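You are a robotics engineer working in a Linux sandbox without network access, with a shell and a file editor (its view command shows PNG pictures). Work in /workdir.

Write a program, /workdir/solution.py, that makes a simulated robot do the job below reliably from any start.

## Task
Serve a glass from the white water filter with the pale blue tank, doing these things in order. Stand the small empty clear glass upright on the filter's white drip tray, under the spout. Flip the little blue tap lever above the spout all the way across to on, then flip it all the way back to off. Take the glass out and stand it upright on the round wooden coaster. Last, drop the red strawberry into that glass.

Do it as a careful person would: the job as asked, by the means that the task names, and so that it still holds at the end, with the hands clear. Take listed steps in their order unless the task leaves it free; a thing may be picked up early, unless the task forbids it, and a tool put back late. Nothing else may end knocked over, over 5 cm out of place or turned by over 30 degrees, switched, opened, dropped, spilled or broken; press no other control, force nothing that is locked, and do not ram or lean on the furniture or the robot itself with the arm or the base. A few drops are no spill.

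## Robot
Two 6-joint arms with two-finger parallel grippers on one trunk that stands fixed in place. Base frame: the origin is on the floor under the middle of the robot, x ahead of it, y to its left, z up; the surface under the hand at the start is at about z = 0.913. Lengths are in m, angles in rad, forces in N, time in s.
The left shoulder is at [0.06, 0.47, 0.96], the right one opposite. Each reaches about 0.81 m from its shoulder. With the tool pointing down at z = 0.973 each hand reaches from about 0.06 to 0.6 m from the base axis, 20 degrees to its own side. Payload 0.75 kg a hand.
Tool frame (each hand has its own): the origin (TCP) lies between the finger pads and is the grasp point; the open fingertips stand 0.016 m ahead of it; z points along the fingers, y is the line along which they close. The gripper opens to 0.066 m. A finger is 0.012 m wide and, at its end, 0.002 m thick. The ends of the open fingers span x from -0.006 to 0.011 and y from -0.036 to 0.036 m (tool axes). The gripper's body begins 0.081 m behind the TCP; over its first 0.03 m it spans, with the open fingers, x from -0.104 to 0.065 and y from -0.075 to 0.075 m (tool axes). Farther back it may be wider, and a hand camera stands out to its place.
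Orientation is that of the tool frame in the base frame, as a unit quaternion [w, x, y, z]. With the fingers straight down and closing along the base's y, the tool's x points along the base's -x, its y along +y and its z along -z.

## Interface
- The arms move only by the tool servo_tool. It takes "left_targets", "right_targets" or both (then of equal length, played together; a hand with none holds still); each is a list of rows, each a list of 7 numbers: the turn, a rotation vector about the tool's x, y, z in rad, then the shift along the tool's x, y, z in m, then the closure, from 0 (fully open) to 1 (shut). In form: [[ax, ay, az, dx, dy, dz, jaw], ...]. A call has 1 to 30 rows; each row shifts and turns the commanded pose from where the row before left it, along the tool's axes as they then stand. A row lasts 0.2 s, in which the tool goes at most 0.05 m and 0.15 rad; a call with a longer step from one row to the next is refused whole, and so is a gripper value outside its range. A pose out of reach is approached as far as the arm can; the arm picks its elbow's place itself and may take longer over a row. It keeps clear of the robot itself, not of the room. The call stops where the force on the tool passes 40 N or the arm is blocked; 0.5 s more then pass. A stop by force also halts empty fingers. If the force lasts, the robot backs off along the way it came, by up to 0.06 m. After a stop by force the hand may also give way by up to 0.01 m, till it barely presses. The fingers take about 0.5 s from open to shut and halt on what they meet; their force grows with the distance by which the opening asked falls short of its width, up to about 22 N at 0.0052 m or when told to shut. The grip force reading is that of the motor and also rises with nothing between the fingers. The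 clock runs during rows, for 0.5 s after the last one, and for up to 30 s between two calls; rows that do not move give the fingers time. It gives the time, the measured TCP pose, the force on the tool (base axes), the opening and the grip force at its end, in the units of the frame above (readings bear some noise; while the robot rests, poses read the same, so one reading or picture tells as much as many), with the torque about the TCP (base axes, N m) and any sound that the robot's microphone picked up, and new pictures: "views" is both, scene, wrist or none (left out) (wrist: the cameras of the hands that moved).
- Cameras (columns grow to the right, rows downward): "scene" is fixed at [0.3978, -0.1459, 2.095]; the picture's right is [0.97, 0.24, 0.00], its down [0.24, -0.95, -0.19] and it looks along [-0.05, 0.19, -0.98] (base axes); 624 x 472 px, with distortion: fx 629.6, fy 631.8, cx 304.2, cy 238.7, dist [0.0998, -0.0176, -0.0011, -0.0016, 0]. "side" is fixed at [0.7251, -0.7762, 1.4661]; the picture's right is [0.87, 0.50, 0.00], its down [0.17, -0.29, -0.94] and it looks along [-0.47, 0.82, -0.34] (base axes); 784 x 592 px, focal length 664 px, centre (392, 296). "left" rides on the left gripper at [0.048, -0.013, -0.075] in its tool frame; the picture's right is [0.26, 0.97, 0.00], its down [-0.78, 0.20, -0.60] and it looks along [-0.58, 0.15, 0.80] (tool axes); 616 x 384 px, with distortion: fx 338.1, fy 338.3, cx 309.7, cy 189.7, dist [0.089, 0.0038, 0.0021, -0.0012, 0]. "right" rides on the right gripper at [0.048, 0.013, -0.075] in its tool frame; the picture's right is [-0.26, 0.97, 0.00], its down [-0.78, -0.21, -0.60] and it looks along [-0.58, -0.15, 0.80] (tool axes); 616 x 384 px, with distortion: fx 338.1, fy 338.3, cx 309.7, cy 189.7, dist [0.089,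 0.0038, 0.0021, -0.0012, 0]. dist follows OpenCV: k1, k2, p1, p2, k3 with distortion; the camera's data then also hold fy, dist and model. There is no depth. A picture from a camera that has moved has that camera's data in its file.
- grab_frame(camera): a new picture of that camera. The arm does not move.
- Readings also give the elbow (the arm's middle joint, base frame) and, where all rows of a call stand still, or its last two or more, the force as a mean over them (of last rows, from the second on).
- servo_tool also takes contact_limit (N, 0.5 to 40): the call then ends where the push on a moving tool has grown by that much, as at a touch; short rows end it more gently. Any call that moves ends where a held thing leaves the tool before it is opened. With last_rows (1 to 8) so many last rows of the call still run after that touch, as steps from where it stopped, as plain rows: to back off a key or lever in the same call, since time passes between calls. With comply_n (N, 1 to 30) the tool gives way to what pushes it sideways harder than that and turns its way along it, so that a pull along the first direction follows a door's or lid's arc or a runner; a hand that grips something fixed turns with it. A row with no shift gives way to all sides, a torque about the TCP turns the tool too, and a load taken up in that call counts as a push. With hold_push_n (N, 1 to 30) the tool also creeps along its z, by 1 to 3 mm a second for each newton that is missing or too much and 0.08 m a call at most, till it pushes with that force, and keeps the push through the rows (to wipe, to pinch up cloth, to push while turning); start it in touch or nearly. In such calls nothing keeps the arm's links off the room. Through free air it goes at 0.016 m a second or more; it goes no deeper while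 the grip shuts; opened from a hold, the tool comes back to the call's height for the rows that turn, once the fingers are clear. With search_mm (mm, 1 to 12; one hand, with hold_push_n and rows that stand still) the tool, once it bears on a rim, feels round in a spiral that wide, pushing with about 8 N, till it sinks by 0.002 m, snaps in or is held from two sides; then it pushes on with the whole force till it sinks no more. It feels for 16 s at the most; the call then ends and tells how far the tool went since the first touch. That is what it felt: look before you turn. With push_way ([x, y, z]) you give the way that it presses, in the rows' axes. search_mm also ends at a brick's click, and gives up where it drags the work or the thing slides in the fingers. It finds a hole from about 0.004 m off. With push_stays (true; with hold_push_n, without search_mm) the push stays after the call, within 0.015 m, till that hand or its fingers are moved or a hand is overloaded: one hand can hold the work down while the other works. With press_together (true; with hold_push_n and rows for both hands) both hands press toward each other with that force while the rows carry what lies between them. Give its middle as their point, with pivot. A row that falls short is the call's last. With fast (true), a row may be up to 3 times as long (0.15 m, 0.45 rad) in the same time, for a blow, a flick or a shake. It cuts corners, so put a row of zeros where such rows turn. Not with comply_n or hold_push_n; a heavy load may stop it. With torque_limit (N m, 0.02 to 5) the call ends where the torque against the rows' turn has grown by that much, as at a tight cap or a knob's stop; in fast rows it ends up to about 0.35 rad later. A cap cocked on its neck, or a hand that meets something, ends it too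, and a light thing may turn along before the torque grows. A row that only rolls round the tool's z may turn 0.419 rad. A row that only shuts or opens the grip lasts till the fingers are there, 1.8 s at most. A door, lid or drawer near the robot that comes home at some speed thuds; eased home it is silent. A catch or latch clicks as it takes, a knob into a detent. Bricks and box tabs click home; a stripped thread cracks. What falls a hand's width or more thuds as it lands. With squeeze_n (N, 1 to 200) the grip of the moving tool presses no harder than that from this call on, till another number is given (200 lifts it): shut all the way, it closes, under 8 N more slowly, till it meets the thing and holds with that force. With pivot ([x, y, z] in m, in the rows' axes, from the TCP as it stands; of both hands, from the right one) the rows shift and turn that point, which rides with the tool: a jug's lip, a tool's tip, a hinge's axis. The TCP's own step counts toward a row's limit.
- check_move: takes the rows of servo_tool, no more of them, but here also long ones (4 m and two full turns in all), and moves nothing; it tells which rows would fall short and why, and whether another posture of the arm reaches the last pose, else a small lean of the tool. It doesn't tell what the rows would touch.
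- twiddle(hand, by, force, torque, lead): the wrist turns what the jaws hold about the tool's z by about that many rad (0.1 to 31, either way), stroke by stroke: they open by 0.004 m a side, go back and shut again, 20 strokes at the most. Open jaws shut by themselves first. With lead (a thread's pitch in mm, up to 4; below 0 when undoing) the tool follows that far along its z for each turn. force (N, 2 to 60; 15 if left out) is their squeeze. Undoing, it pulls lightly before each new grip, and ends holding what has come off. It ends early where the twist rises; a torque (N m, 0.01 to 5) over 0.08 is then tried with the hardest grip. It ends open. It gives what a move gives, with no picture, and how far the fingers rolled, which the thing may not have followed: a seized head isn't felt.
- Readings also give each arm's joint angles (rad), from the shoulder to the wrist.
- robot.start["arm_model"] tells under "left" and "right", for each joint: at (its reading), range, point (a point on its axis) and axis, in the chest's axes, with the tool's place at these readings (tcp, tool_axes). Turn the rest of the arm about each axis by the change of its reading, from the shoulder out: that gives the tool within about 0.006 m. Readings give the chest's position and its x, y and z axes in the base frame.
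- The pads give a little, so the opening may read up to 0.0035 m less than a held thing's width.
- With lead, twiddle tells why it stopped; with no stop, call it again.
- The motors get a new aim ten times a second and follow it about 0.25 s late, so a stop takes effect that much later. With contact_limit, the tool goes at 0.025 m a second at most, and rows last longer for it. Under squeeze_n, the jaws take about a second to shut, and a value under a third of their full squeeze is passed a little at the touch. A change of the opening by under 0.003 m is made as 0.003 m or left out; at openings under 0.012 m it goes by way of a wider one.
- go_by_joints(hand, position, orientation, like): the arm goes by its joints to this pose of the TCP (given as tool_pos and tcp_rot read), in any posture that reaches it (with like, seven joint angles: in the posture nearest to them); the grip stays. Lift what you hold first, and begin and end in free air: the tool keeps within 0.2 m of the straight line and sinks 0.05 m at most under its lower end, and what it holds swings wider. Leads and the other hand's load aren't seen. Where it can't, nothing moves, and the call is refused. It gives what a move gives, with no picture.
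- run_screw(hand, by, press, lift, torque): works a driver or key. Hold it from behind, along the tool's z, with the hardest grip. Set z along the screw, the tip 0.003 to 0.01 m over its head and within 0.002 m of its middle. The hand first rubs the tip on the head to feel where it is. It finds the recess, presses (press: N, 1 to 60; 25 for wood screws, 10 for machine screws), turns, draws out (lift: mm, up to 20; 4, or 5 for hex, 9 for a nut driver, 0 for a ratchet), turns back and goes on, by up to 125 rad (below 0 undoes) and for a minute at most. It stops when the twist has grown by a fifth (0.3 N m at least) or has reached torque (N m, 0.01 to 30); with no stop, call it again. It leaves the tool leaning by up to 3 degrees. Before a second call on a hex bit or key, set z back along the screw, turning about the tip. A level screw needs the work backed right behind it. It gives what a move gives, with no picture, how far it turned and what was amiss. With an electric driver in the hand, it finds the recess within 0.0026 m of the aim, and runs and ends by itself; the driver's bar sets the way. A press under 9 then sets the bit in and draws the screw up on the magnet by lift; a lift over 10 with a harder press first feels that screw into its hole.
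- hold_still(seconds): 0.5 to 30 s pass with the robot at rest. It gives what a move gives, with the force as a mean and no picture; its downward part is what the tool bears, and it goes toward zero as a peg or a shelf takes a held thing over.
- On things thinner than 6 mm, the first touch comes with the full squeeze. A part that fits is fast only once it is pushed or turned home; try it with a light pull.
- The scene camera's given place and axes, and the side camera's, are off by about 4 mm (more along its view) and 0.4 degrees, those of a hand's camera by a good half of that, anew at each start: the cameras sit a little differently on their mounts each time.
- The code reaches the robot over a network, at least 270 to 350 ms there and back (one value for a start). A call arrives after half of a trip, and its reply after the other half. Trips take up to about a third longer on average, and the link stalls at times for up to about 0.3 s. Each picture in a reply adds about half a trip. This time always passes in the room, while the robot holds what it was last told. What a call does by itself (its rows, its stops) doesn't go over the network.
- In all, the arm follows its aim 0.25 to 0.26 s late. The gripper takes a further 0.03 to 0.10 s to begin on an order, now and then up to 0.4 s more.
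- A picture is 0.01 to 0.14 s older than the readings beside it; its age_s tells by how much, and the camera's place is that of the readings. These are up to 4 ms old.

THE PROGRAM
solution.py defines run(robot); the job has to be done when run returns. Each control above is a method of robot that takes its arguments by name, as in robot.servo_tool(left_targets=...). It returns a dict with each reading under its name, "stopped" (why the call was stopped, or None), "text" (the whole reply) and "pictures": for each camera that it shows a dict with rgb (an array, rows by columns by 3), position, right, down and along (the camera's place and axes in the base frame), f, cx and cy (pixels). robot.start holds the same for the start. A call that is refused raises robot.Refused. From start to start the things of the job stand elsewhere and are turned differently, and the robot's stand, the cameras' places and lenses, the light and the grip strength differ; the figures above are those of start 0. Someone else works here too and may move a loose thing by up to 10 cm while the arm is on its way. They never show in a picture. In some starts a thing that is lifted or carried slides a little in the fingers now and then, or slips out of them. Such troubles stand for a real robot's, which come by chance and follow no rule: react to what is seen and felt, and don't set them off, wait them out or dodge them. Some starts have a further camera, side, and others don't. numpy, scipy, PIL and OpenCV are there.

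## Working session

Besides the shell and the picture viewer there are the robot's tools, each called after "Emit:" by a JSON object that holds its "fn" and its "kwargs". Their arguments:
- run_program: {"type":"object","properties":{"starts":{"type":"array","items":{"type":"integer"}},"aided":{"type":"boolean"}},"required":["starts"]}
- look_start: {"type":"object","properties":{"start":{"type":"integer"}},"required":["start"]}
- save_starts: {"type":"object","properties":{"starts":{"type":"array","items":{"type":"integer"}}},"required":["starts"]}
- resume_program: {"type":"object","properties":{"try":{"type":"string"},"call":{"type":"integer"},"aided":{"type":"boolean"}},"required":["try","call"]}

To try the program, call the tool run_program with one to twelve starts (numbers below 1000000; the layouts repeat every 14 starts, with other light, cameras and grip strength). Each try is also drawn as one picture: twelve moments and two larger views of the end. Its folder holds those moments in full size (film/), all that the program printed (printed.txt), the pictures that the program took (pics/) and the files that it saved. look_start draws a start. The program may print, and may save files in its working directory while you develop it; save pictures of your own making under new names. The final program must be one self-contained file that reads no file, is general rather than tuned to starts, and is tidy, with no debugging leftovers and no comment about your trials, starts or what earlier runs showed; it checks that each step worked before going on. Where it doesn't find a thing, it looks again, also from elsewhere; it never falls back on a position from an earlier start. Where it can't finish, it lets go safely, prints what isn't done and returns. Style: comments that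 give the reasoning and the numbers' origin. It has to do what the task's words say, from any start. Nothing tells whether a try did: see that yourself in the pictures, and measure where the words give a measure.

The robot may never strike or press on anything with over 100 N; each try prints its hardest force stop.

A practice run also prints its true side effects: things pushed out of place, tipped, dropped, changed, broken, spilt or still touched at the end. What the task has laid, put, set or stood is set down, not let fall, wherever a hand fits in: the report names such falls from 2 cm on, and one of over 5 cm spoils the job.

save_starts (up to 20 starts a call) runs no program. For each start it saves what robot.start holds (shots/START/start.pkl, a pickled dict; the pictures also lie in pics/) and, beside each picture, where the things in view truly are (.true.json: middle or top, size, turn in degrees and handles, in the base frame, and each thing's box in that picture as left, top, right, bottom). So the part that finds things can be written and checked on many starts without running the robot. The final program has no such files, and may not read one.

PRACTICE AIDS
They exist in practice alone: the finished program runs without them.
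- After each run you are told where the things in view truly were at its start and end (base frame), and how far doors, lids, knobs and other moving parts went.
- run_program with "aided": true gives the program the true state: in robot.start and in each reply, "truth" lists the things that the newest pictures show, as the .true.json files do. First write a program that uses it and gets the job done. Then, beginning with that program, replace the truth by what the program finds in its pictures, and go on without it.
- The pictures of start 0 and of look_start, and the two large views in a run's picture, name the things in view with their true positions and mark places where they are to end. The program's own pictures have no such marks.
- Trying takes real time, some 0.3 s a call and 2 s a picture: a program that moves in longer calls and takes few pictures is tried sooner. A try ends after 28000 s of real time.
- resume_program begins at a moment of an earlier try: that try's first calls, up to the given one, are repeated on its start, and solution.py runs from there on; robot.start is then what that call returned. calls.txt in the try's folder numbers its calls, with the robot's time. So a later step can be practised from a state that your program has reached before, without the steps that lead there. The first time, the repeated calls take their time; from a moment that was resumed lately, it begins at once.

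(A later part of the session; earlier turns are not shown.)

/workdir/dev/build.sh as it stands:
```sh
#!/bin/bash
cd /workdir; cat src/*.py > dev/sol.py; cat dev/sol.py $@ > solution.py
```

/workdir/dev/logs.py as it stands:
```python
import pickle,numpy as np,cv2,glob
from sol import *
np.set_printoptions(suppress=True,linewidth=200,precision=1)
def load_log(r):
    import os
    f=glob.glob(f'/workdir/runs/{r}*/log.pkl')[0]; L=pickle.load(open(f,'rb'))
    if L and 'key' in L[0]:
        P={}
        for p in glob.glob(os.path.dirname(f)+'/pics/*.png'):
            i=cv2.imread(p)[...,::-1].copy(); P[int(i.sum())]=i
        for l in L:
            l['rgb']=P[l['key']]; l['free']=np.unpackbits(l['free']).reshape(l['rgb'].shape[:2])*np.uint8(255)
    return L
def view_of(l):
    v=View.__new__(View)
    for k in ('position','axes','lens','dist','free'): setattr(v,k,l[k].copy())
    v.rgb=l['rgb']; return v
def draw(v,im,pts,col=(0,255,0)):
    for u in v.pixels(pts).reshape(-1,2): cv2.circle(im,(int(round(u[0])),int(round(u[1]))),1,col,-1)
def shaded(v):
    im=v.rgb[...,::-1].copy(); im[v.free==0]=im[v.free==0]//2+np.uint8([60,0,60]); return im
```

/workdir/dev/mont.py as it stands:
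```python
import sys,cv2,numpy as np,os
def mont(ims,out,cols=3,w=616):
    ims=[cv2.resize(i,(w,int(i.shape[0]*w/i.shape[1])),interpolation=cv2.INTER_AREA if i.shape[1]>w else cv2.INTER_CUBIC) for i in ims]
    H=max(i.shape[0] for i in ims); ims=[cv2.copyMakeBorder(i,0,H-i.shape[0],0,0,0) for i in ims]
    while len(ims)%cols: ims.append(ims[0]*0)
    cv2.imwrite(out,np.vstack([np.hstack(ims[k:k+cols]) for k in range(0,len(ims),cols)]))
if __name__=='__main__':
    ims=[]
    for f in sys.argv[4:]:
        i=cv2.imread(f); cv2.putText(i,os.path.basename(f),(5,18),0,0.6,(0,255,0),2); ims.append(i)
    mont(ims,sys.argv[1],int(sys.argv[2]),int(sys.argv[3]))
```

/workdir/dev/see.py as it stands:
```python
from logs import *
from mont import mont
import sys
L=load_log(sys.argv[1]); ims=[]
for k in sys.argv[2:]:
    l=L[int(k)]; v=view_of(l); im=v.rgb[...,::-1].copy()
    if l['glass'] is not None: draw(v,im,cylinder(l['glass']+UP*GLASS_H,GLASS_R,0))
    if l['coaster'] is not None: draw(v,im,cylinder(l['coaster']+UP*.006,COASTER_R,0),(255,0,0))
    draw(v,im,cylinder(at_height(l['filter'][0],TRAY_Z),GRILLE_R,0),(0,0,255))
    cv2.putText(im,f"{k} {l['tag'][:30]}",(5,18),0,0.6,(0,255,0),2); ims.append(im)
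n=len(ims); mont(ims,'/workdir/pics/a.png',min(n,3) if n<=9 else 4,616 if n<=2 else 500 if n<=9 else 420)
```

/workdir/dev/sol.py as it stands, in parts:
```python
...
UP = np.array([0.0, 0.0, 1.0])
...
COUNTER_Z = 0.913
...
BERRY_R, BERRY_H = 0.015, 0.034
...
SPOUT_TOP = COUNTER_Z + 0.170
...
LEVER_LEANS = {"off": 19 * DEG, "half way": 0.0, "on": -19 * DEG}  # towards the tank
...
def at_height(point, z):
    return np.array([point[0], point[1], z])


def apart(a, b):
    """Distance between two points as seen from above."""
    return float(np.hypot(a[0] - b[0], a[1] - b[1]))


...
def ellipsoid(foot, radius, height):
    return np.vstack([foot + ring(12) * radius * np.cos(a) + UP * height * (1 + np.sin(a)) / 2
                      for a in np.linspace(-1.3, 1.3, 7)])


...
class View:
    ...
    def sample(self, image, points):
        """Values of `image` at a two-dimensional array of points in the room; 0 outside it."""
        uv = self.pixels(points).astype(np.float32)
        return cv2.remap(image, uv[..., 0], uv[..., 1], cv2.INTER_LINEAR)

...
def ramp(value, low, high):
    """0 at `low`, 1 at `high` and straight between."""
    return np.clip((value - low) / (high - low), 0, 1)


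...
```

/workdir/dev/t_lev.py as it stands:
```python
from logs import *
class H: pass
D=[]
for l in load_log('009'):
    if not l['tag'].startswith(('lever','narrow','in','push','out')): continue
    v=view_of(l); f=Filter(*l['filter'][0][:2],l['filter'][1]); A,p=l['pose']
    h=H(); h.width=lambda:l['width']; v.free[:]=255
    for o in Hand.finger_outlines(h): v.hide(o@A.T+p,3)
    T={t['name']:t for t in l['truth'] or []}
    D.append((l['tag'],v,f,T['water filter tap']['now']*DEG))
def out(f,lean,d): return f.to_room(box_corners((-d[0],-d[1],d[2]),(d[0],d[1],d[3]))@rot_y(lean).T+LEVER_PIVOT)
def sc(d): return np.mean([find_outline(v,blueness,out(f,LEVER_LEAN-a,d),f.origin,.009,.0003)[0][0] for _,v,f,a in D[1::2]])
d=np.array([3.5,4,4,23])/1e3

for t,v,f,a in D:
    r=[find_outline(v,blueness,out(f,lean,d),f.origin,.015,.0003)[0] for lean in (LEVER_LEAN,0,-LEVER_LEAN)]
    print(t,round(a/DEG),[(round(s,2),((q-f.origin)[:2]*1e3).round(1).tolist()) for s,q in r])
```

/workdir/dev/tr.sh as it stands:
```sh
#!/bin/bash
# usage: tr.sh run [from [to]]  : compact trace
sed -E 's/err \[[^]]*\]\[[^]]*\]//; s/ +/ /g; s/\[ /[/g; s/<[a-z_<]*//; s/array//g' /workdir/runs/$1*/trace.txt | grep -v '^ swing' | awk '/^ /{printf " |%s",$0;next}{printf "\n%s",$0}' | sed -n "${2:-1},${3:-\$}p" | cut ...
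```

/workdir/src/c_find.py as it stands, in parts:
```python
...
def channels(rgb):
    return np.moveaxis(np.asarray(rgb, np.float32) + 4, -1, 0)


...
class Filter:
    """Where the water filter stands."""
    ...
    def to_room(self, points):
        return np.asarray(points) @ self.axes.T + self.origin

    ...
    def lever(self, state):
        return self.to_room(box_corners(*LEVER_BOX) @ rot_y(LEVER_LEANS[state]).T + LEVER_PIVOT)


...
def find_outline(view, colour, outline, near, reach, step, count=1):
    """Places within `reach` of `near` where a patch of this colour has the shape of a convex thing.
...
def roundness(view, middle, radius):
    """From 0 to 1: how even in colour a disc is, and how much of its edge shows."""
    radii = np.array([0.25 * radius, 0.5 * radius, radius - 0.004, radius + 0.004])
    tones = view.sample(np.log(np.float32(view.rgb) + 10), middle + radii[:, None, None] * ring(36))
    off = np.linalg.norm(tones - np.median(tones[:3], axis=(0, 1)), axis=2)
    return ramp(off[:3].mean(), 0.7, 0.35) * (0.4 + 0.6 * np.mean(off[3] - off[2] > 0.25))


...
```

```bash
cd /workdir; dev/tr.sh 011_start0 | cut -c1-200 | tail -75
```

```text
#35 go_with_load l t109 p [428 138 1006] miss [1.5 -0.1 -0.7] 0.5 F18 w52.0/22  | hold 0.73 [3.2 -1.6 -63.6] foot [430.3 135.4 942.4] | coaster None [0.0, 0.0]
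#36 go_with_load l t112 p [395 107 1005] miss [0.4 1.2 -2. ] 0.5 F16 w52.0/21  | hold 0.59 [2.5 -1.3 -63.2] foot [396.9 104.2 941.9] | coaster None [0.01, 0.02]
#37 go_with_load l t114 p [378 62 1004] miss [-0.2 0.9 -2.8] 0.3 F16 w52.0/21  | hold 0.66 [2.6 -1.6 -63.6] foot [379.9 60. 940.3] | coaster None [0.01, 0.02]
#38 go_with_load l t116 p [362 19 1005] miss [0.4 0.9 -2.3] 0.7 F17 w52.0/21  | hold 0.68 [3.2 -1.7 -63.6] foot [363.9 16.8 941.1] | coaster None [0.01, 0.01]
#39 go_with_load l t118 p [343 -25 1004] miss [-1.1 -0.5 -2.6] 0.5 F18 w52.0/22  | hold 0.71 [3.2 -1.7 -63.6] foot [344.9 -27.9 940.8] | coaster None [0.06, 0.07]
#40 go_with_load l t120 p [329 -68 1006] miss [1.6 -0.2 -1.3] 0.2 F22 w52.0/22  | hold 0.72 [2.5 -1.7 -63.2] foot [330.2 -70.7 942.6] | coaster None [0.29, 0.29]
#41 go_with_load l t122 p [314 -101 1006] miss [-1.4 0.2 -0.7] 0.5 F22 w52.0/22  | hold 0.75 [2.6 -1.3 -63.2] foot [315.2 -102.9 942.8] | coaster None [0.46, 0.45]
#42 go_with_load l t124 p [302 -133 1004] miss [-0.2 0.1 -2.4] 0.5 F26 w52.0/22  | hold 0.74 [3. -2. -63.6] foot [303.7 -136.3 940.6] | coaster None [0.5, 0.5]
TROUBLE the coaster is not where it was
CARRY [435. -140. 913.] -30
#43 go_with_load l t126 p [302 -132 1000] miss [0. 0.6 -3.9] 0.5 F29 w52.0/21  | hold 0.78 [3. -2. -63.6] foot [303.6 -135.2 936.7]
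#44 go_with_load l t128 p [314 -87 1002] miss [1.1 0.2 -2.9] 0.2 F24 w52.0/22  | hold 0.77 [2.3 -1.5 -63.2] foot [314.8 -89.9 939.1]
#45 go_with_load l t130 p [338 -76 1006] miss [0.2 1.3 0.2] 0.4 F19 w52.0/21  | hold 0.66 [2.5 -2.1 -63.6] foot [338.7 -79.1 942.1]
#46 go_with_load l t132 p [376 -101 1006] miss [-0.6 0.3 -0.6] 0.5 F22 w52.0/22  | hold 0.67 [3.1 -1.6 -63.2] foot [377. -103.4 942.6]
#47 go_with_load l t134 p [404 -118 1004] miss [-1.1 0.4 -2. ] 0.3 F24 w52.0/22  | hold 0.65 [2.9 -1.8 -63.6] foot [404.5 -121.3 940.8]
#48 go_with_load l t136 p [433 -137 1005] miss [-1.4 -0.4 -1.6] 0.3 F32 w52.0/22  | hold 0.59 [2.7 -1.6 -63.2] foot [433.4 -140. 942.2]
#49 go_with_load l t139 p [436 -136 980] miss [1.9 1. -1.5] 0.7 F8 w52.0/22  | hold 0.6 [3. -2.1 -63.6] foot [437. -139. 916.1]
#50 go_with_load l t140 p [436 -136 976] miss [2.2 0.1 3.6] 0.5 F29 w52.0/21  | hold 0.61 [1.9 -1.2 -63.2] foot [437.1 -139. 913. ]
#51 set_down l t145 p [379 -87 1058] miss [2.4 -0.7 4. ] 1.2 F21 w66.0/0  | glass [1.1 1.4] [0.84, 0.57] q 1.67
SURVEY [493.6 205.6 0. ] 0.3 [('glass', ([438.2, -137.6, 913. ])), ('coaster', ([304., -136., 913.])), ('strawberry', ([294., 38., 913.]))]
PICK glass right 35 90 [438.2 -137.6 913. ]
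#52 close_in r t158 p [432 -222 1071] F7 w66.0/0  | glass [0. -0.3] [0.72, 0.64, 0.42, 0.41] q 1.31
#53 close_in r t161 p [439 -205 1048] miss [0.9 -2.1 -0.8] 1.0 F16 w66.0/0  | glass [-0.6 -0.3] [0.7, 0.37, 0.33, 0.23] q 1.3
#54 close_in r t163 p [437 -186 1027] miss [-0.2 -0.1 -1.1] 0.3 F6 w66.0/0  | glass [0. -0.2] [0.7, 0.41, 0.22, 0.29] q 1.25
#55 close_in r t165 p [437 -171 1010] miss [-0.1 0. -0.2] 0.2 F8 w66.0/0  | glass [0.2 0.2] [0.67, 0.32, 0.24, 0.24] q 1.27
#56 close_in r t167 p [437 -160 997] miss [-0.5 -0.3 -0.8] 0.3 F7 w66.0/0  | glass [-0.1 -0.3] [0.62, 0.35, 0.24, 0.26] q 1.23
#57 close_in r t169 p [437 -151 985] miss [-0.5 -0.5 -0.5] 0.2 F7 w66.0/0  | glass [0.3 1.7] [0.58, 0.35, 0.2, 0.15] q 1.2
#58 close_in r t171 p [438 -141 978] miss [0.1 -0.3 2.4] 0.3 F17 w66.0/0  | glass [-0.8 -1.7] [0.58, 0.31, 0.12, 0.18] q 1.13
#59 pick r t174 p [440 -140 979] F4 w53.3/22  | hold 0.53 [1.8 0.8 -67.6] foot [440.4 -137.2 911.2]
CARRY [304. -136. 919.] 90
#60 go_with_load r t176 p [442 -137 1006] miss [0.5 2.5 -4.9] 0.8 F10 w53.3/22  | hold 0.58 [3.4 0. -67.6] foot [441.4 -133.9 938.6] | coaster None [0.08, 0.09]
#61 go_with_load r t178 p [396 -140 1009] miss [1.1 0.5 -2.1] 1.0 F19 w53.3/22  | hold 0.63 [3.9 0. -67.6] foot [395.8 -137. 941.3] | coaster None [0.2, 0.2]
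#62 go_with_load r t180 p [349 -142 1010] miss [-0.5 -1.4 -0.6] 0.5 F18 w53.3/22  | hold 0.64 [2.3 0.5 -67.2] foot [349. -139.5 943.3] | coaster None [0.47, 0.46]
#63 go_with_load r t182 p [304 -139 1009] miss [-0.8 -0.7 -1.3] 0.5 F16 w53.3/22  | hold 0.66 [1.5 -0.3 -66.7] foot [303.8 -137.1 942.6] | coaster None [0.49, 0.49]
TROUBLE the coaster is not where it was
CARRY [330. -140. 913.] 90
#64 go_with_load r t184 p [302 -140 1009] miss [-1.2 -1. -0.7] 0.3 F11 w53.3/22  | hold 0.69 [2.6 -0.3 -67.1] foot [302.4 -137.4 941.5]
#65 go_with_load r t186 p [330 -143 1009] miss [0.1 -0.5 -1.3] 0.7 F16 w53.3/22  | hold 0.61 [2.3 0.5 -67.1] foot [329.9 -140.8 942.2]
#66 go_with_load r t189 p [331 -144 986] miss [0.5 -1.9 0.6] 0.3 F5 w53.3/22  | hold 0.63 [2.6 -0.1 -67.1] foot [331.2 -141.8 918.6]
#67 go_with_load r t190 p [331 -142 985] miss [1.6 0.6 8.4] 1.3 F14 w53.3/22  | hold 0.66 [0.7 0.7 -66.7] foot [331.5 -140. 917.8]
#68 set_down r t195 p [330 -209 1064] miss [-0.4 3. 2.4] 0.6 F9 w66.0/0  | glass [-0.7 5.2] [0.79, 0.39] q 1.34
SURVEY [493.5 205.6 0. ] 0.3 [('glass', ([330.8, -134.9, 913. ])), ('coaster', ([302., -136., 913.])), ('strawberry', ([294., 38., 913.]))]
PICK glass left 35 -40 [330.8 -134.9 913. ]
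#69 close_in l t208 p [264 -76 1068] F16 w66.0/0  | glass [0.3 -4. ] [0.42, 0.3, 0.92, 0.36] q 1.72
#70 close_in l t210 p [282 -97 1061] miss [0.3 0.4 6.7] 0.6 F20 w66.0/0  | glass [0.5 0.2] [0.43, 0.33, 0.9, 0.44] q 1.67
#71 close_in l t213 p [295 -109 1038] miss [-0.1 -1. 4.1] 0.4 F20 w66.0/0  | glass [-0.3 -0.3] [0.42, 0.31, 0.89, 0.54] q 1.67
#72 close_in l t215 p [306 -118 1018] miss [0.5 0.2 1.3] 0.5 F20 w66.0/0  | glass [0.3 0.1] [0.35, 0.33, 0.85, 0.46] q 1.61
#73 close_in l t217 p [315 -125 1004] miss [0.3 0.2 0.1] 0.4 F21 w66.0/0  | glass [0.4 0.2] [0.32, 0.31, 0.8, 0.34] q 1.61
#74 close_in l t219 p [322 -131 993] miss [-0.4 -0.6 0.6] 0.4 F23 w66.0/0  | glass [-0.1 -0.3] [0.33, 0.29, 0.84, 0.22] q 1.61
#75 close_in l t221 p [330 -136 982] miss [0.9 0.7 -0. ] 0.5 F22 w66.0/0  | glass [-0. 0.3] [0.31, 0.26, 0.81, 0.29] q 1.54
#76 pick l t223 p [331 -136 982] F17 w52.0/21  | hold 0.84 [3.3 -1.6 -64.2] foot [333.1 -139.9 918.2]
CARRY [302. -136. 919.] -40
#77 go_with_load l t224 p [331 -135 998] miss [-0.5 1.8 -9.7] 1.1 F12 w52.0/21  | hold 0.83 [5. -2.2 -64.7] foot [333.3 -138.6 933.1] | coaster [0.3 1.7] [0.93, 0.93]
#78 go_with_load l t227 p [299 -132 1006] miss [-0.1 -0.9 -2.4] 0.4 F27 w52.0/21  | hold 0.84 [3.6 -1.7 -64.1] foot [301.3 -135.6 941.8] | coaster None [0.56, 0.55]
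#79 go_with_load l t229 p [301 -131 986] miss [0. -0.2 -1.8] 0.4 F7 w52.0/21  | hold 0.85 [3.7 -1. -63.9] foot [302.4 -134.3 922.4]
#80 go_with_load l t231 p [301 -131 983] miss [0.6 0.2 3.6] 0.1 F7 w52.0/22  | hold 0.82 [3.5 -1.6 -63.9] foot [302.5 -134.5 918.7]
#81 set_down l t235 p [246 -85 1068] miss [0.3 0.1 3.7] 0.5 F21 w65.8/0  | glass [-0.2 0.1] [0.4, 0.3, 0.9, 0.38] q 1.65
#82 glass_to_coaster> l t235 p [246 -84 1068] F21 w65.8/0  | coaster None [0.58, 0.58]
PICK strawberry right 50 10 [294. 38. 913.]
#83 close_in r t248 p [228 34 1045] F21 w66.0/0  | strawberry [0.3 1. ] [0.82, 0.84]
#84 close_in r t252 p [254 32 1011] miss [-1.2 -0.4 -1. ] 1.2 F19 w52.0/0  | strawberry [-0.5 -0.5] [0.8, 0.84]
#85 close_in r t254 p [269 34 980] miss [-0.1 -0.5 0.2] 0.9 F8 w52.0/0  | strawberry [0.3 1. ] [0.83, 0.85]
#86 close_in r t256 p [281 36 952] miss [-0.2 -1.2 -2.6] 0.5 F6 w52.0/0  | strawberry [0.3 -0.5] [0.82, 0.85]
#87 close_in r t258 p [289 39 933] miss [-1.4 0.2 -1.2] 0.3 F21 w52.0/0  | strawberry [0.3 -0.4] [0.8, 0.84]
#88 pick r t261 p [291 39 934] F9 w28.1/3 
CARRY [302.3 -134.4 1001. ] 10
#89 go_with_load r t262 p [291 40 968] miss [-0.2 0.5 -0.4] 1.2 F10 w27.6/4  | glass None [0.0, 0.0] q 0
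#90 go_with_load r t264 p [291 7 999] miss [-1.8 2.2 0.8] 0.6 F22 w27.6/4  | glass None [0.0, 0.0] q 0
#91 go_with_load r t267 p [294 -29 1031] miss [0.5 1.1 3.3] 0.3 F20 w27.6/4  | glass None [0.33, 0.17] q 0.43
#92 go_with_load r t269 p [295 -70 1048] miss [0. -0.4 1.7] 0.3 F18 w27.6/3  | glass None [0.5, 0.27] q 0.75
#93 go_with_load r t271 p [297 -103 1053] miss [0.9 -0.8 1.4] 0.4 F17 w27.6/4  | glass None [0.36, 0.32] q 0.55
#94 go_with_load r t273 p [296 -136 1058] miss [-0.8 -0.7 1.6] 0.4 F16 w27.6/4  | glass [-8.3 -8.2] [0.5, 0.43] q 0.88
#95 go_with_load r t275 p [289 -145 1038] miss [-0.1 -0.9 1.3] 0.4 F16 w27.6/4  | glass [7.4 8. ] [0.87, 0.46] q 1.22
#96 go_with_load r t276 p [296 -136 1022] miss [0.2 -0.9 0.7] 0.6 F15 w27.6/4  | glass [0.5 0.1] [0.81, 0.44] q 1.12
#97 berry_to_glass> r t281 p [250 -143 1124] miss [-0.4 0.1 1.5] 0.6 F11 w41.6/0 
```

```bash
cd /workdir; dev/build.sh dev/trace.py; cd dev; cat > t_w.py <<'EOF'
from logs import *
import sys
for r in sys.argv[1:]:
  for k,l in enumerate(load_log(r)):
    v=view_of(l)
    if 'close_in' in l['tag'] and 'berry' in l['tag']:
        b=l['berry']; s,p=find_outline(v,redness,ellipsoid(b,BERRY_R,BERRY_H),b,.13,.0015)[0]; s2,p2=find_outline(v,redness,ellipsoid(p,BERRY_R,BERRY_H),p,.01,.0007)[0]
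        print(r,k,'berry',round(s,2),round(s2,2),(p2-b)[:2]*1e3)
    if 'lever' in l['tag']:
        f=Filter(*l['filter'][0][:2],l['filter'][1]); T={t['name']:t for t in l['truth'] or []}
        fits=[find_outline(v,blueness,f.lever(st),f.origin,.018,.0004)[0] for st in LEVER_LEANS]
        print(r,k,l['tag'][:20],T.get('water filter tap',{}).get('now'),[(round(s,2),((q-f.origin)[:2]*1e3).round(1).tolist()) for s,q in fits])
EOF
python3 t_w.py 011_start0 011_start2; sed -i 's/LEVER_LEAN\b/(19*DEG)/g' t_lev.py; python3 t_lev.py
```

```text
011_start0 17 close_in<work_lever -0.0 [(0.92, [-0.4, 1.2]), (0.69, [4.0, 1.6]), (0.42, [9.2, 1.6])]
011_start0 18 close_in<work_lever -0.0 [(0.93, [0.0, 0.4]), (0.68, [5.2, 0.8]), (0.5, [12.8, 0.0])]
011_start0 19 close_in<work_lever -0.0 [(0.93, [0.0, 0.0]), (0.65, [4.4, 0.8]), (0.51, [13.6, 0.0])]
011_start0 20 close_in<work_lever -0.0 [(0.92, [0.0, 0.4]), (0.62, [4.8, 0.8]), (0.5, [12.0, 0.4])]
011_start0 21 close_in<work_lever -0.0 [(0.8, [0.4, 0.0]), (0.61, [6.4, 0.4]), (0.5, [13.2, 0.4])]
011_start0 22 push_lever<work_leve 38.0 [(0.53, [-6.0, -2.4]), (0.68, [-5.2, 0.4]), (0.88, [1.2, 0.4])]
011_start0 23 push_lever<work_leve -0.0 [(0.87, [-0.8, -0.4]), (0.62, [5.2, -0.4]), (0.56, [8.8, -3.2])]
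011_start0 24 work_lever<<module> -0.0 [(0.91, [-0.4, 0.4]), (0.69, [4.0, 0.8]), (0.44, [9.6, 0.0])]
011_start2 18 close_in<work_lever -0.0 [(0.86, [-1.6, 3.6]), (0.69, [2.8, 4.4]), (0.41, [8.4, 4.4])]
011_start2 19 close_in<work_lever -0.0 [(0.9, [0.4, -0.4]), (0.69, [4.8, -0.0]), (0.47, [13.2, -0.0])]
011_start2 20 close_in<work_lever -0.0 [(0.9, [0.4, -0.0]), (0.64, [5.2, 0.4]), (0.49, [13.6, -0.0])]
011_start2 21 close_in<work_lever -0.0 [(0.85, [0.4, 0.4]), (0.59, [4.8, 1.2]), (0.46, [13.2, 0.8])]
011_start2 22 close_in<work_lever -0.0 [(0.64, [0.4, 0.4]), (0.54, [6.8, 1.2]), (0.43, [14.0, 0.8])]
011_start2 23 push_lever<work_leve 38.0 [(0.36, [-11.6, -0.0]), (0.5, [-5.2, 0.8]), (0.71, [0.8, 0.4])]
011_start2 24 push_lever<work_leve 23.2 [(0.55, [-5.2, -0.0]), (0.86, [-1.2, -0.4]), (0.71, [2.8, -1.2])]
011_start2 25 push_lever<work_leve -0.0 [(0.82, [0.4, 0.4]), (0.6, [6.4, 0.4]), (0.57, [10.0, -2.4])]
011_start2 26 work_lever<<module> -0.0 [(0.91, [0.0, 1.2]), (0.73, [4.4, 2.0]), (0.49, [12.0, 2.0])]
leverfar 0 [(0.93, [-2.1, 0.9]), (0.71, [1.8, 1.8]), (0.51, [6.9, 1.8])]
lever0.07 0 [(0.93, [-1.8, 0.6]), (0.62, [2.7, 1.2]), (0.51, [8.1, 0.9])]
lever0.035 0 [(0.94, [-2.1, 0.6]), (0.58, [2.7, 0.9]), (0.55, [8.4, 0.6])]
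narrow 0 [(0.93, [-1.2, 0.3]), (0.58, [3.3, 0.9]), (0.54, [9.0, 0.3])]
in0.015 0 [(0.94, [-1.2, 0.3]), (0.59, [3.9, 0.9]), (0.57, [9.0, 0.3])]
in0 0 [(0.84, [-1.2, 0.3]), (0.64, [5.4, 0.6]), (0.54, [11.7, 0.6])]
push-8 1 [(0.84, [-1.5, 0.3]), (0.62, [3.9, 0.6]), (0.65, [11.1, 0.3])]
push-12 2 [(0.84, [-2.1, 0.3]), (0.64, [3.0, 0.3]), (0.64, [10.5, 0.3])]
push-16 14 [(0.7, [-2.4, -0.0]), (0.81, [0.3, 0.3]), (0.72, [7.8, -0.0])]
push-20 38 [(0.49, [-13.5, 0.3]), (0.68, [-7.8, 0.9]), (0.79, [-0.9, 0.3])]
push-24 38 [(0.47, [-15.0, -0.0]), (0.66, [-11.1, 1.2]), (0.81, [-4.5, 0.9])]
push-28 38 [(0.47, [-13.8, -1.2]), (0.63, [-12.9, 1.5]), (0.81, [-6.3, 0.9])]
push-10 38 [(0.53, [-14.7, 2.1]), (0.58, [-11.4, 1.2]), (0.79, [-6.0, 0.9])]
push-2 29 [(0.56, [-14.4, 1.8]), (0.71, [-9.9, 0.9]), (0.79, [-4.8, 0.6])]
push2 21 [(0.64, [-14.7, 0.9]), (0.85, [-6.6, 0.9]), (0.76, [-4.2, 0.3])]
push6 0 [(0.86, [-6.9, 0.9]), (0.72, [-0.3, 1.2]), (0.69, [1.8, -1.2])]
push10 0 [(0.87, [-6.9, 0.9]), (0.74, [-0.6, 0.9]), (0.71, [1.2, -0.9])]
push14 0 [(0.88, [-7.2, 0.9]), (0.77, [-0.9, 0.6]), (0.73, [0.9, -0.3])]
push18 0 [(0.9, [-3.9, 0.9]), (0.77, [1.8, 0.6]), (0.71, [3.3, 0.3])]
push0 0 [(0.9, [-3.9, 1.2]), (0.68, [2.1, 1.2]), (0.66, [4.5, -0.6])]
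out 0 [(0.92, [-3.9, 1.8]), (0.63, [0.6, 2.4]), (0.52, [6.0, 1.8])]
```

```bash
cd /workdir/dev; sed -i "s/if 'close_in' in l\['tag'\] and 'berry' in l\['tag'\]:/if 'close_in' in l['tag'] and l['berry'] is not None and apart(l['berry'],l['pose'][1])<.075:/; s/if 'lever' in l\['tag'\]:/if 0:/" t_w.py; python3 t_w.py 011_start0; python3 see.py 011_start0 87 88 92 93 94 95 96 97; cp ../pics/a.png ../pics/b.png;  python3 see.py 011_start2 22 23
```

```text
011_start0 83 berry 0.76 0.82 [0.3 1. ]
011_start0 84 berry 0.77 0.83 [-0.4  0.3]
011_start0 85 berry 0.77 0.83 [0.3 1. ]
011_start0 86 berry 0.77 0.83 [ 0.3 -0.4]
011_start0 87 berry 0.78 0.85 [0.3 0.3]
```

View /workdir/pics/b.png

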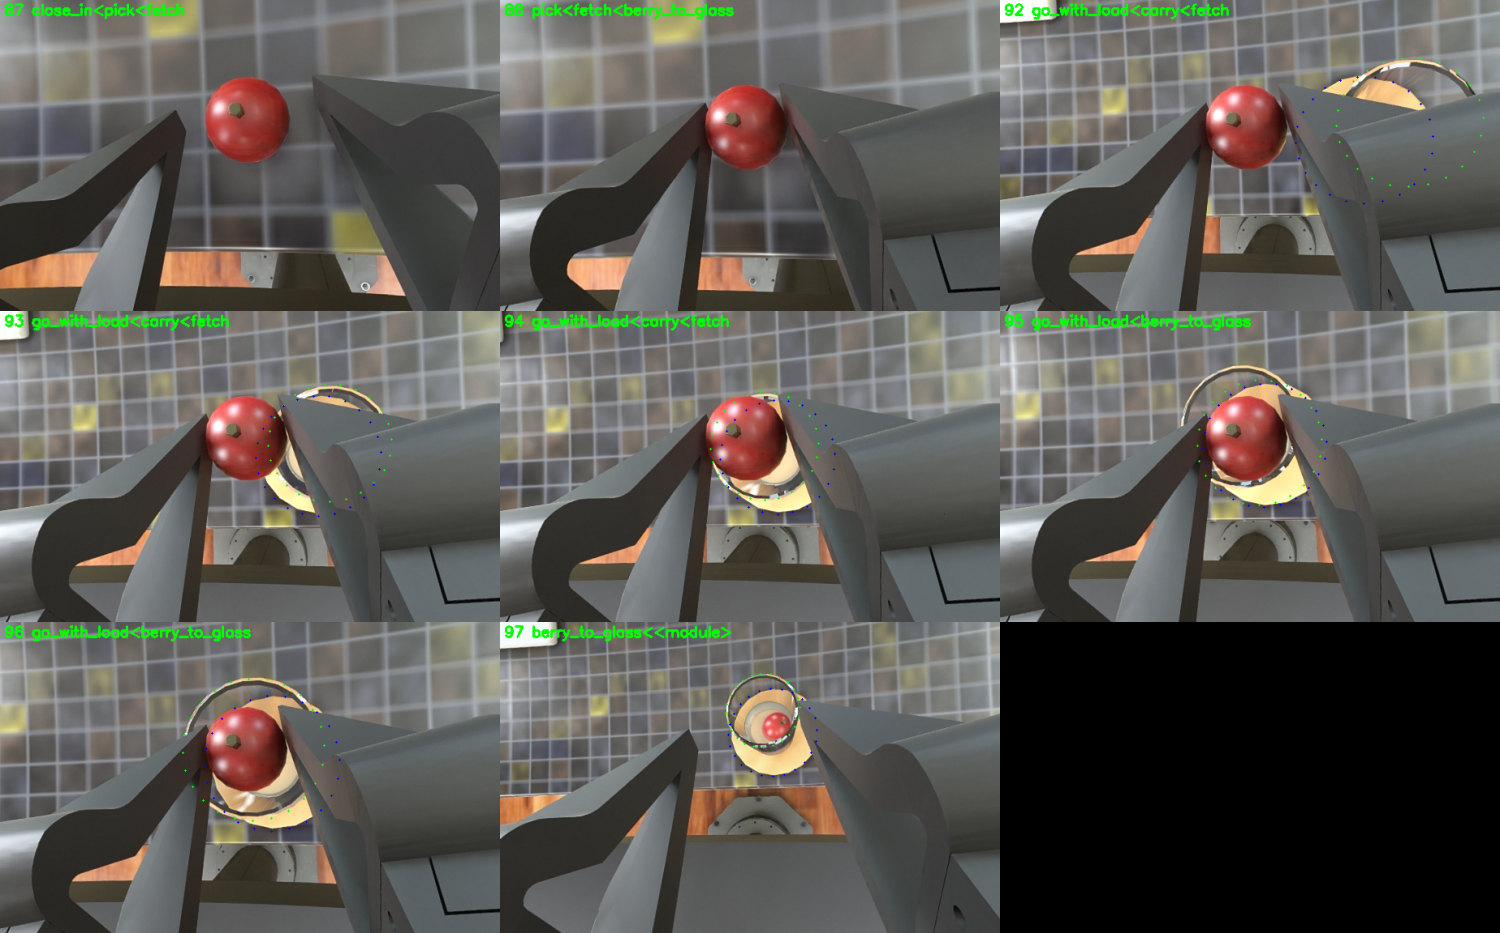

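View /workdir/pics/a.png

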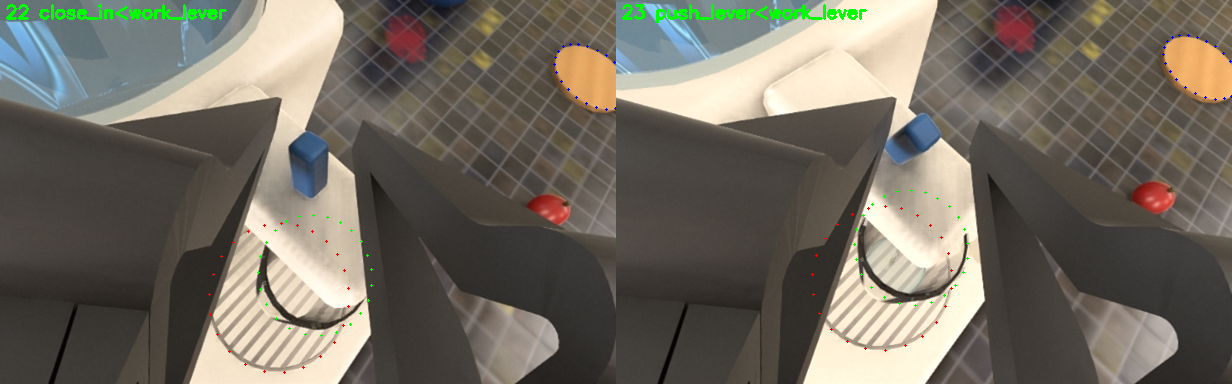

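```bash
cd /workdir/dev; cat > t_w2.py <<'EOF'
from logs import *
import sys
def bl(lo,hi,white):
    def f(rgb):
        r,g,b=channels(rgb*white.mean()/white); return ramp(b/r,lo,hi)*ramp(b/g,1.03,1.15)
    return f
for r in sys.argv[1:]:
  for k,l in enumerate(load_log(r)):
    if 'lever' in l['tag']:
        v=view_of(l)
        f=Filter(*l['filter'][0][:2],l['filter'][1]); T={t['name']:t for t in l['truth'] or []}
        top=f.to_room(np.mgrid[-0.01:0.06:0.005,-0.014:0.015:0.007,SPOUT_TOP:SPOUT_TOP+1].T[0])
        white=np.percentile(v.sample(v.rgb,top),80,axis=(0,1))+20
        o=[]
        for c in (blueness,bl(1.25,1.7,white),bl(1.15,1.5,white)):
            o.append([round(find_outline(v,c,f.lever(st),f.origin,.018,.0004)[0][0],2) for st in LEVER_LEANS])
        print(r,k,T.get('water filter tap',{}).get('now'),white,*o)
EOF
python3 t_w2.py 011_start0 011_start2
```

```text
011_start0 17 -0.0 [247.2 246.2 239.2] [0.92, 0.69, 0.42] [0.91, 0.69, 0.42] [0.89, 0.69, 0.42]
011_start0 18 -0.0 [261. 259. 249.] [0.93, 0.68, 0.5] [0.93, 0.69, 0.5] [0.91, 0.68, 0.5]
011_start0 19 -0.0 [269.2 269.  263. ] [0.93, 0.65, 0.51] [0.93, 0.65, 0.51] [0.92, 0.65, 0.51]
011_start0 20 -0.0 [246. 245. 243.] [0.92, 0.62, 0.5] [0.93, 0.62, 0.5] [0.93, 0.62, 0.5]
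011_start0 21 -0.0 [207.2 205.  201.2] [0.8, 0.61, 0.5] [0.82, 0.61, 0.5] [0.9, 0.62, 0.52]
011_start0 22 38.0 [271.  270.6 264.4] [0.53, 0.68, 0.88] [0.53, 0.69, 0.88] [0.55, 0.72, 0.88]
011_start0 23 -0.0 [234.  233.2 228. ] [0.87, 0.62, 0.56] [0.88, 0.61, 0.56] [0.91, 0.6, 0.56]
011_start0 24 -0.0 [252.8 250.8 243.4] [0.91, 0.69, 0.44] [0.91, 0.69, 0.44] [0.9, 0.68, 0.45]
011_start2 18 -0.0 [270.  255.2 233.2] [0.86, 0.69, 0.41] [0.89, 0.69, 0.42] [0.9, 0.69, 0.42]
011_start2 19 -0.0 [275. 272. 250.] [0.9, 0.69, 0.47] [0.91, 0.69, 0.47] [0.92, 0.69, 0.47]
011_start2 20 -0.0 [275.  261.  238.2] [0.9, 0.64, 0.49] [0.92, 0.65, 0.5] [0.93, 0.65, 0.5]
011_start2 21 -0.0 [255.2 239.2 216.4] [0.85, 0.59, 0.46] [0.92, 0.62, 0.48] [0.93, 0.62, 0.49]
011_start2 22 -0.0 [224.2 210.  188. ] [0.64, 0.54, 0.43] [0.8, 0.6, 0.48] [0.89, 0.62, 0.5]
011_start2 23 38.0 [264.4 247.4 222. ] [0.36, 0.5, 0.71] [0.41, 0.58, 0.78] [0.46, 0.63, 0.82]
011_start2 24 23.2 [243.6 228.6 208.2] [0.55, 0.86, 0.71] [0.59, 0.87, 0.73] [0.61, 0.87, 0.74]
011_start2 25 -0.0 [227.6 213.4 194. ] [0.82, 0.6, 0.57] [0.87, 0.59, 0.56] [0.9, 0.58, 0.56]
011_start2 26 -0.0 [274. 260. 240.] [0.91, 0.73, 0.49] [0.93, 0.74, 0.49] [0.93, 0.74, 0.49]
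```

```bash
cd /workdir/dev; cat > t_w3.py <<'EOF'
from logs import *
import sys
for r in sys.argv[1:]:
  T=[];F=[]
  for k,l in enumerate(load_log(r)):
    if l['berry'] is None or (l['holding'] and l['width']<.04): continue
    v=view_of(l); near=at_height(l['pose'][1],COUNTER_Z)
    for s,p in find_outline(v,redness,ellipsoid(near,BERRY_R,BERRY_H),near,.25,.0015,3):
        if s<.3: continue
        s,p=find_outline(v,redness,ellipsoid(p,BERRY_R,BERRY_H),p,.01,.0007)[0]
        (T if apart(p,l['berry'])<.02 else F).append((k,round(s,2),round(float(roundness(v,p+UP*.017,BERRY_R)),2),round(apart(p,near)*1e3)))
  print(r,'true',T,'\nfalse',F)
EOF
python3 t_w3.py 011_start0 011_start2
```

```text
011_start0 true [(0, 0.84, 0.56, 89), (54, 0.25, 0.59, 259), (55, 0.18, 0.57, 247), (59, 0.17, 0.57, 223), (60, 0.83, 0.81, 230), (60, 0.65, 0.0, 236), (61, 0.75, 0.0, 206), (62, 0.27, 0.55, 187), (83, 0.82, 0.91, 67), (84, 0.83, 0.72, 41), (85, 0.84, 0.9, 26), (86, 0.84, 0.68, 14), (87, 0.85, 0.52, 6)] 
false [(1, 0.29, 0.0, 213), (2, 0.22, 0.25, 196), (8, 0.33, 0.0, 157), (9, 0.35, 0.53, 163), (10, 0.31, 0.55, 188), (35, 0.27, 0.63, 235), (36, 0.25, 0.0, 251), (47, 0.39, 0.0, 155), (48, 0.36, 0.45, 138), (49, 0.53, 0.0, 133), (50, 0.46, 0.0, 133), (51, 0.4, 0.52, 182), (52, 0.34, 0.24, 181), (53, 0.27, 0.43, 163), (54, 0.25, 0.43, 153), (55, 0.33, 0.0, 148), (56, 0.32, 0.0, 142)]
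011_start2 true [(23, 0.68, 0.27, 259), (40, 0.45, 0.0, 65), (41, 0.42, 0.0, 69), (54, 0.79, 0.63, 55), (55, 0.8, 0.62, 54), (56, 0.8, 0.56, 59), (57, 0.8, 0.69, 69), (58, 0.89, 0.0, 78), (71, 0.63, 0.0, 85), (74, 0.79, 0.56, 63), (75, 0.8, 0.6, 49), (76, 0.81, 0.56, 54), (77, 0.79, 0.56, 61), (78, 0.79, 0.62, 68), (79, 0.78, 0.73, 73), (80, 0.87, 0.0, 78), (81, 0.59, 0.0, 84), (82, 0.54, 0.0, 85), (83, 0.91, 0.0, 86), (91, 0.81, 0.0, 84), (92, 0.91, 0.0, 81), (93, 0.55, 0.0, 85), (94, 0.8, 0.55, 56), (95, 0.8, 0.55, 55), (96, 0.8, 0.59, 56), (97, 0.8, 0.55, 63), (98, 0.79, 0.56, 70), (99, 0.77, 0.78, 76), (100, 0.84, 0.0, 80), (101, 0.75, 0.0, 84), (102, 0.62, 0.0, 85), (103, 0.83, 0.0, 84), (110, 0.8, 0.78, 83), (111, 0.86, 0.0, 82), (112, 0.63, 0.0, 84), (113, 0.81, 0.57, 56), (114, 0.79, 0.54, 55), (115, 0.79, 0.52, 56), (116, 0.8, 0.6, 62), (117, 0.8, 0.63, 68), (118, 0.78, 0.77, 73), (119, 0.82, 0.0, 78), (120, 0.82, 0.0, 83), (121, 0.62, 0.0, 84), (122, 0.83, 0.0, 84), (130, 0.83, 0.0, 85), (131, 0.77, 0.0, 83), (132, 0.56, 0.0, 84), (133, 0.8, 0.58, 56), (134, 0.79, 0.58, 56), (135, 0.8, 0.55, 57), (136, 0.79, 0.57, 63), (137, 0.79, 0.56, 68), (138, 0.78, 0.71, 74), (139, 0.82, 0.0, 79), (140, 0.81, 0.0, 83), (141, 0.67, 0.0, 84), (142, 0.85, 0.0, 85), (149, 0.82, 0.0, 86), (150, 0.81, 0.0, 84), (151, 0.59, 0.0, 85), (152, 0.56, 0.0, 86), (153, 0.8, 0.55, 56)] 
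false [(39, 0.3, 0.0, 167), (40, 0.44, 0.0, 148), (41, 0.42, 0.0, 154), (42, 0.32, 0.6, 151), (49, 0.23, 0.58, 171), (50, 0.24, 0.42, 126), (51, 0.34, 0.48, 130), (52, 0.37, 0.0, 155), (53, 0.41, 0.0, 150), (54, 0.49, 0.47, 203), (55, 0.52, 0.52, 208), (56, 0.52, 0.5, 185), (57, 0.52, 0.58, 168), (58, 0.52, 0.18, 156), (59, 0.52, 0.0, 148), (60, 0.52, 0.0, 140), (61, 0.44, 0.0, 135), (62, 0.41, 0.0, 135), (63, 0.3, 0.63, 146), (63, 0.31, 0.53, 129), (64, 0.31, 0.47, 162), (65, 0.21, 0.55, 159), (70, 0.33, 0.5, 180), (71, 0.48, 0.0, 169), (74, 0.44, 0.0, 224), (76, 0.26, 0.0, 198), (84, 0.44, 0.0, 175), (85, 0.23, 0.55, 169), (86, 0.31, 0.0, 205), (89, 0.28, 0.0, 199), (90, 0.39, 0.63, 182), (96, 0.25, 0.0, 202), (104, 0.4, 0.63, 181), (105, 0.27, 0.58, 197), (108, 0.26, 0.58, 198), (109, 0.41, 0.25, 182), (123, 0.43, 0.0, 182), (124, 0.29, 0.62, 197), (127, 0.28, 0.0, 201), (128, 0.27, 0.48, 183), (129, 0.47, 0.0, 174), (143, 0.4, 0.6, 181), (144, 0.27, 0.58, 199), (147, 0.27, 0.6, 199), (148, 0.37, 0.62, 182)]
```

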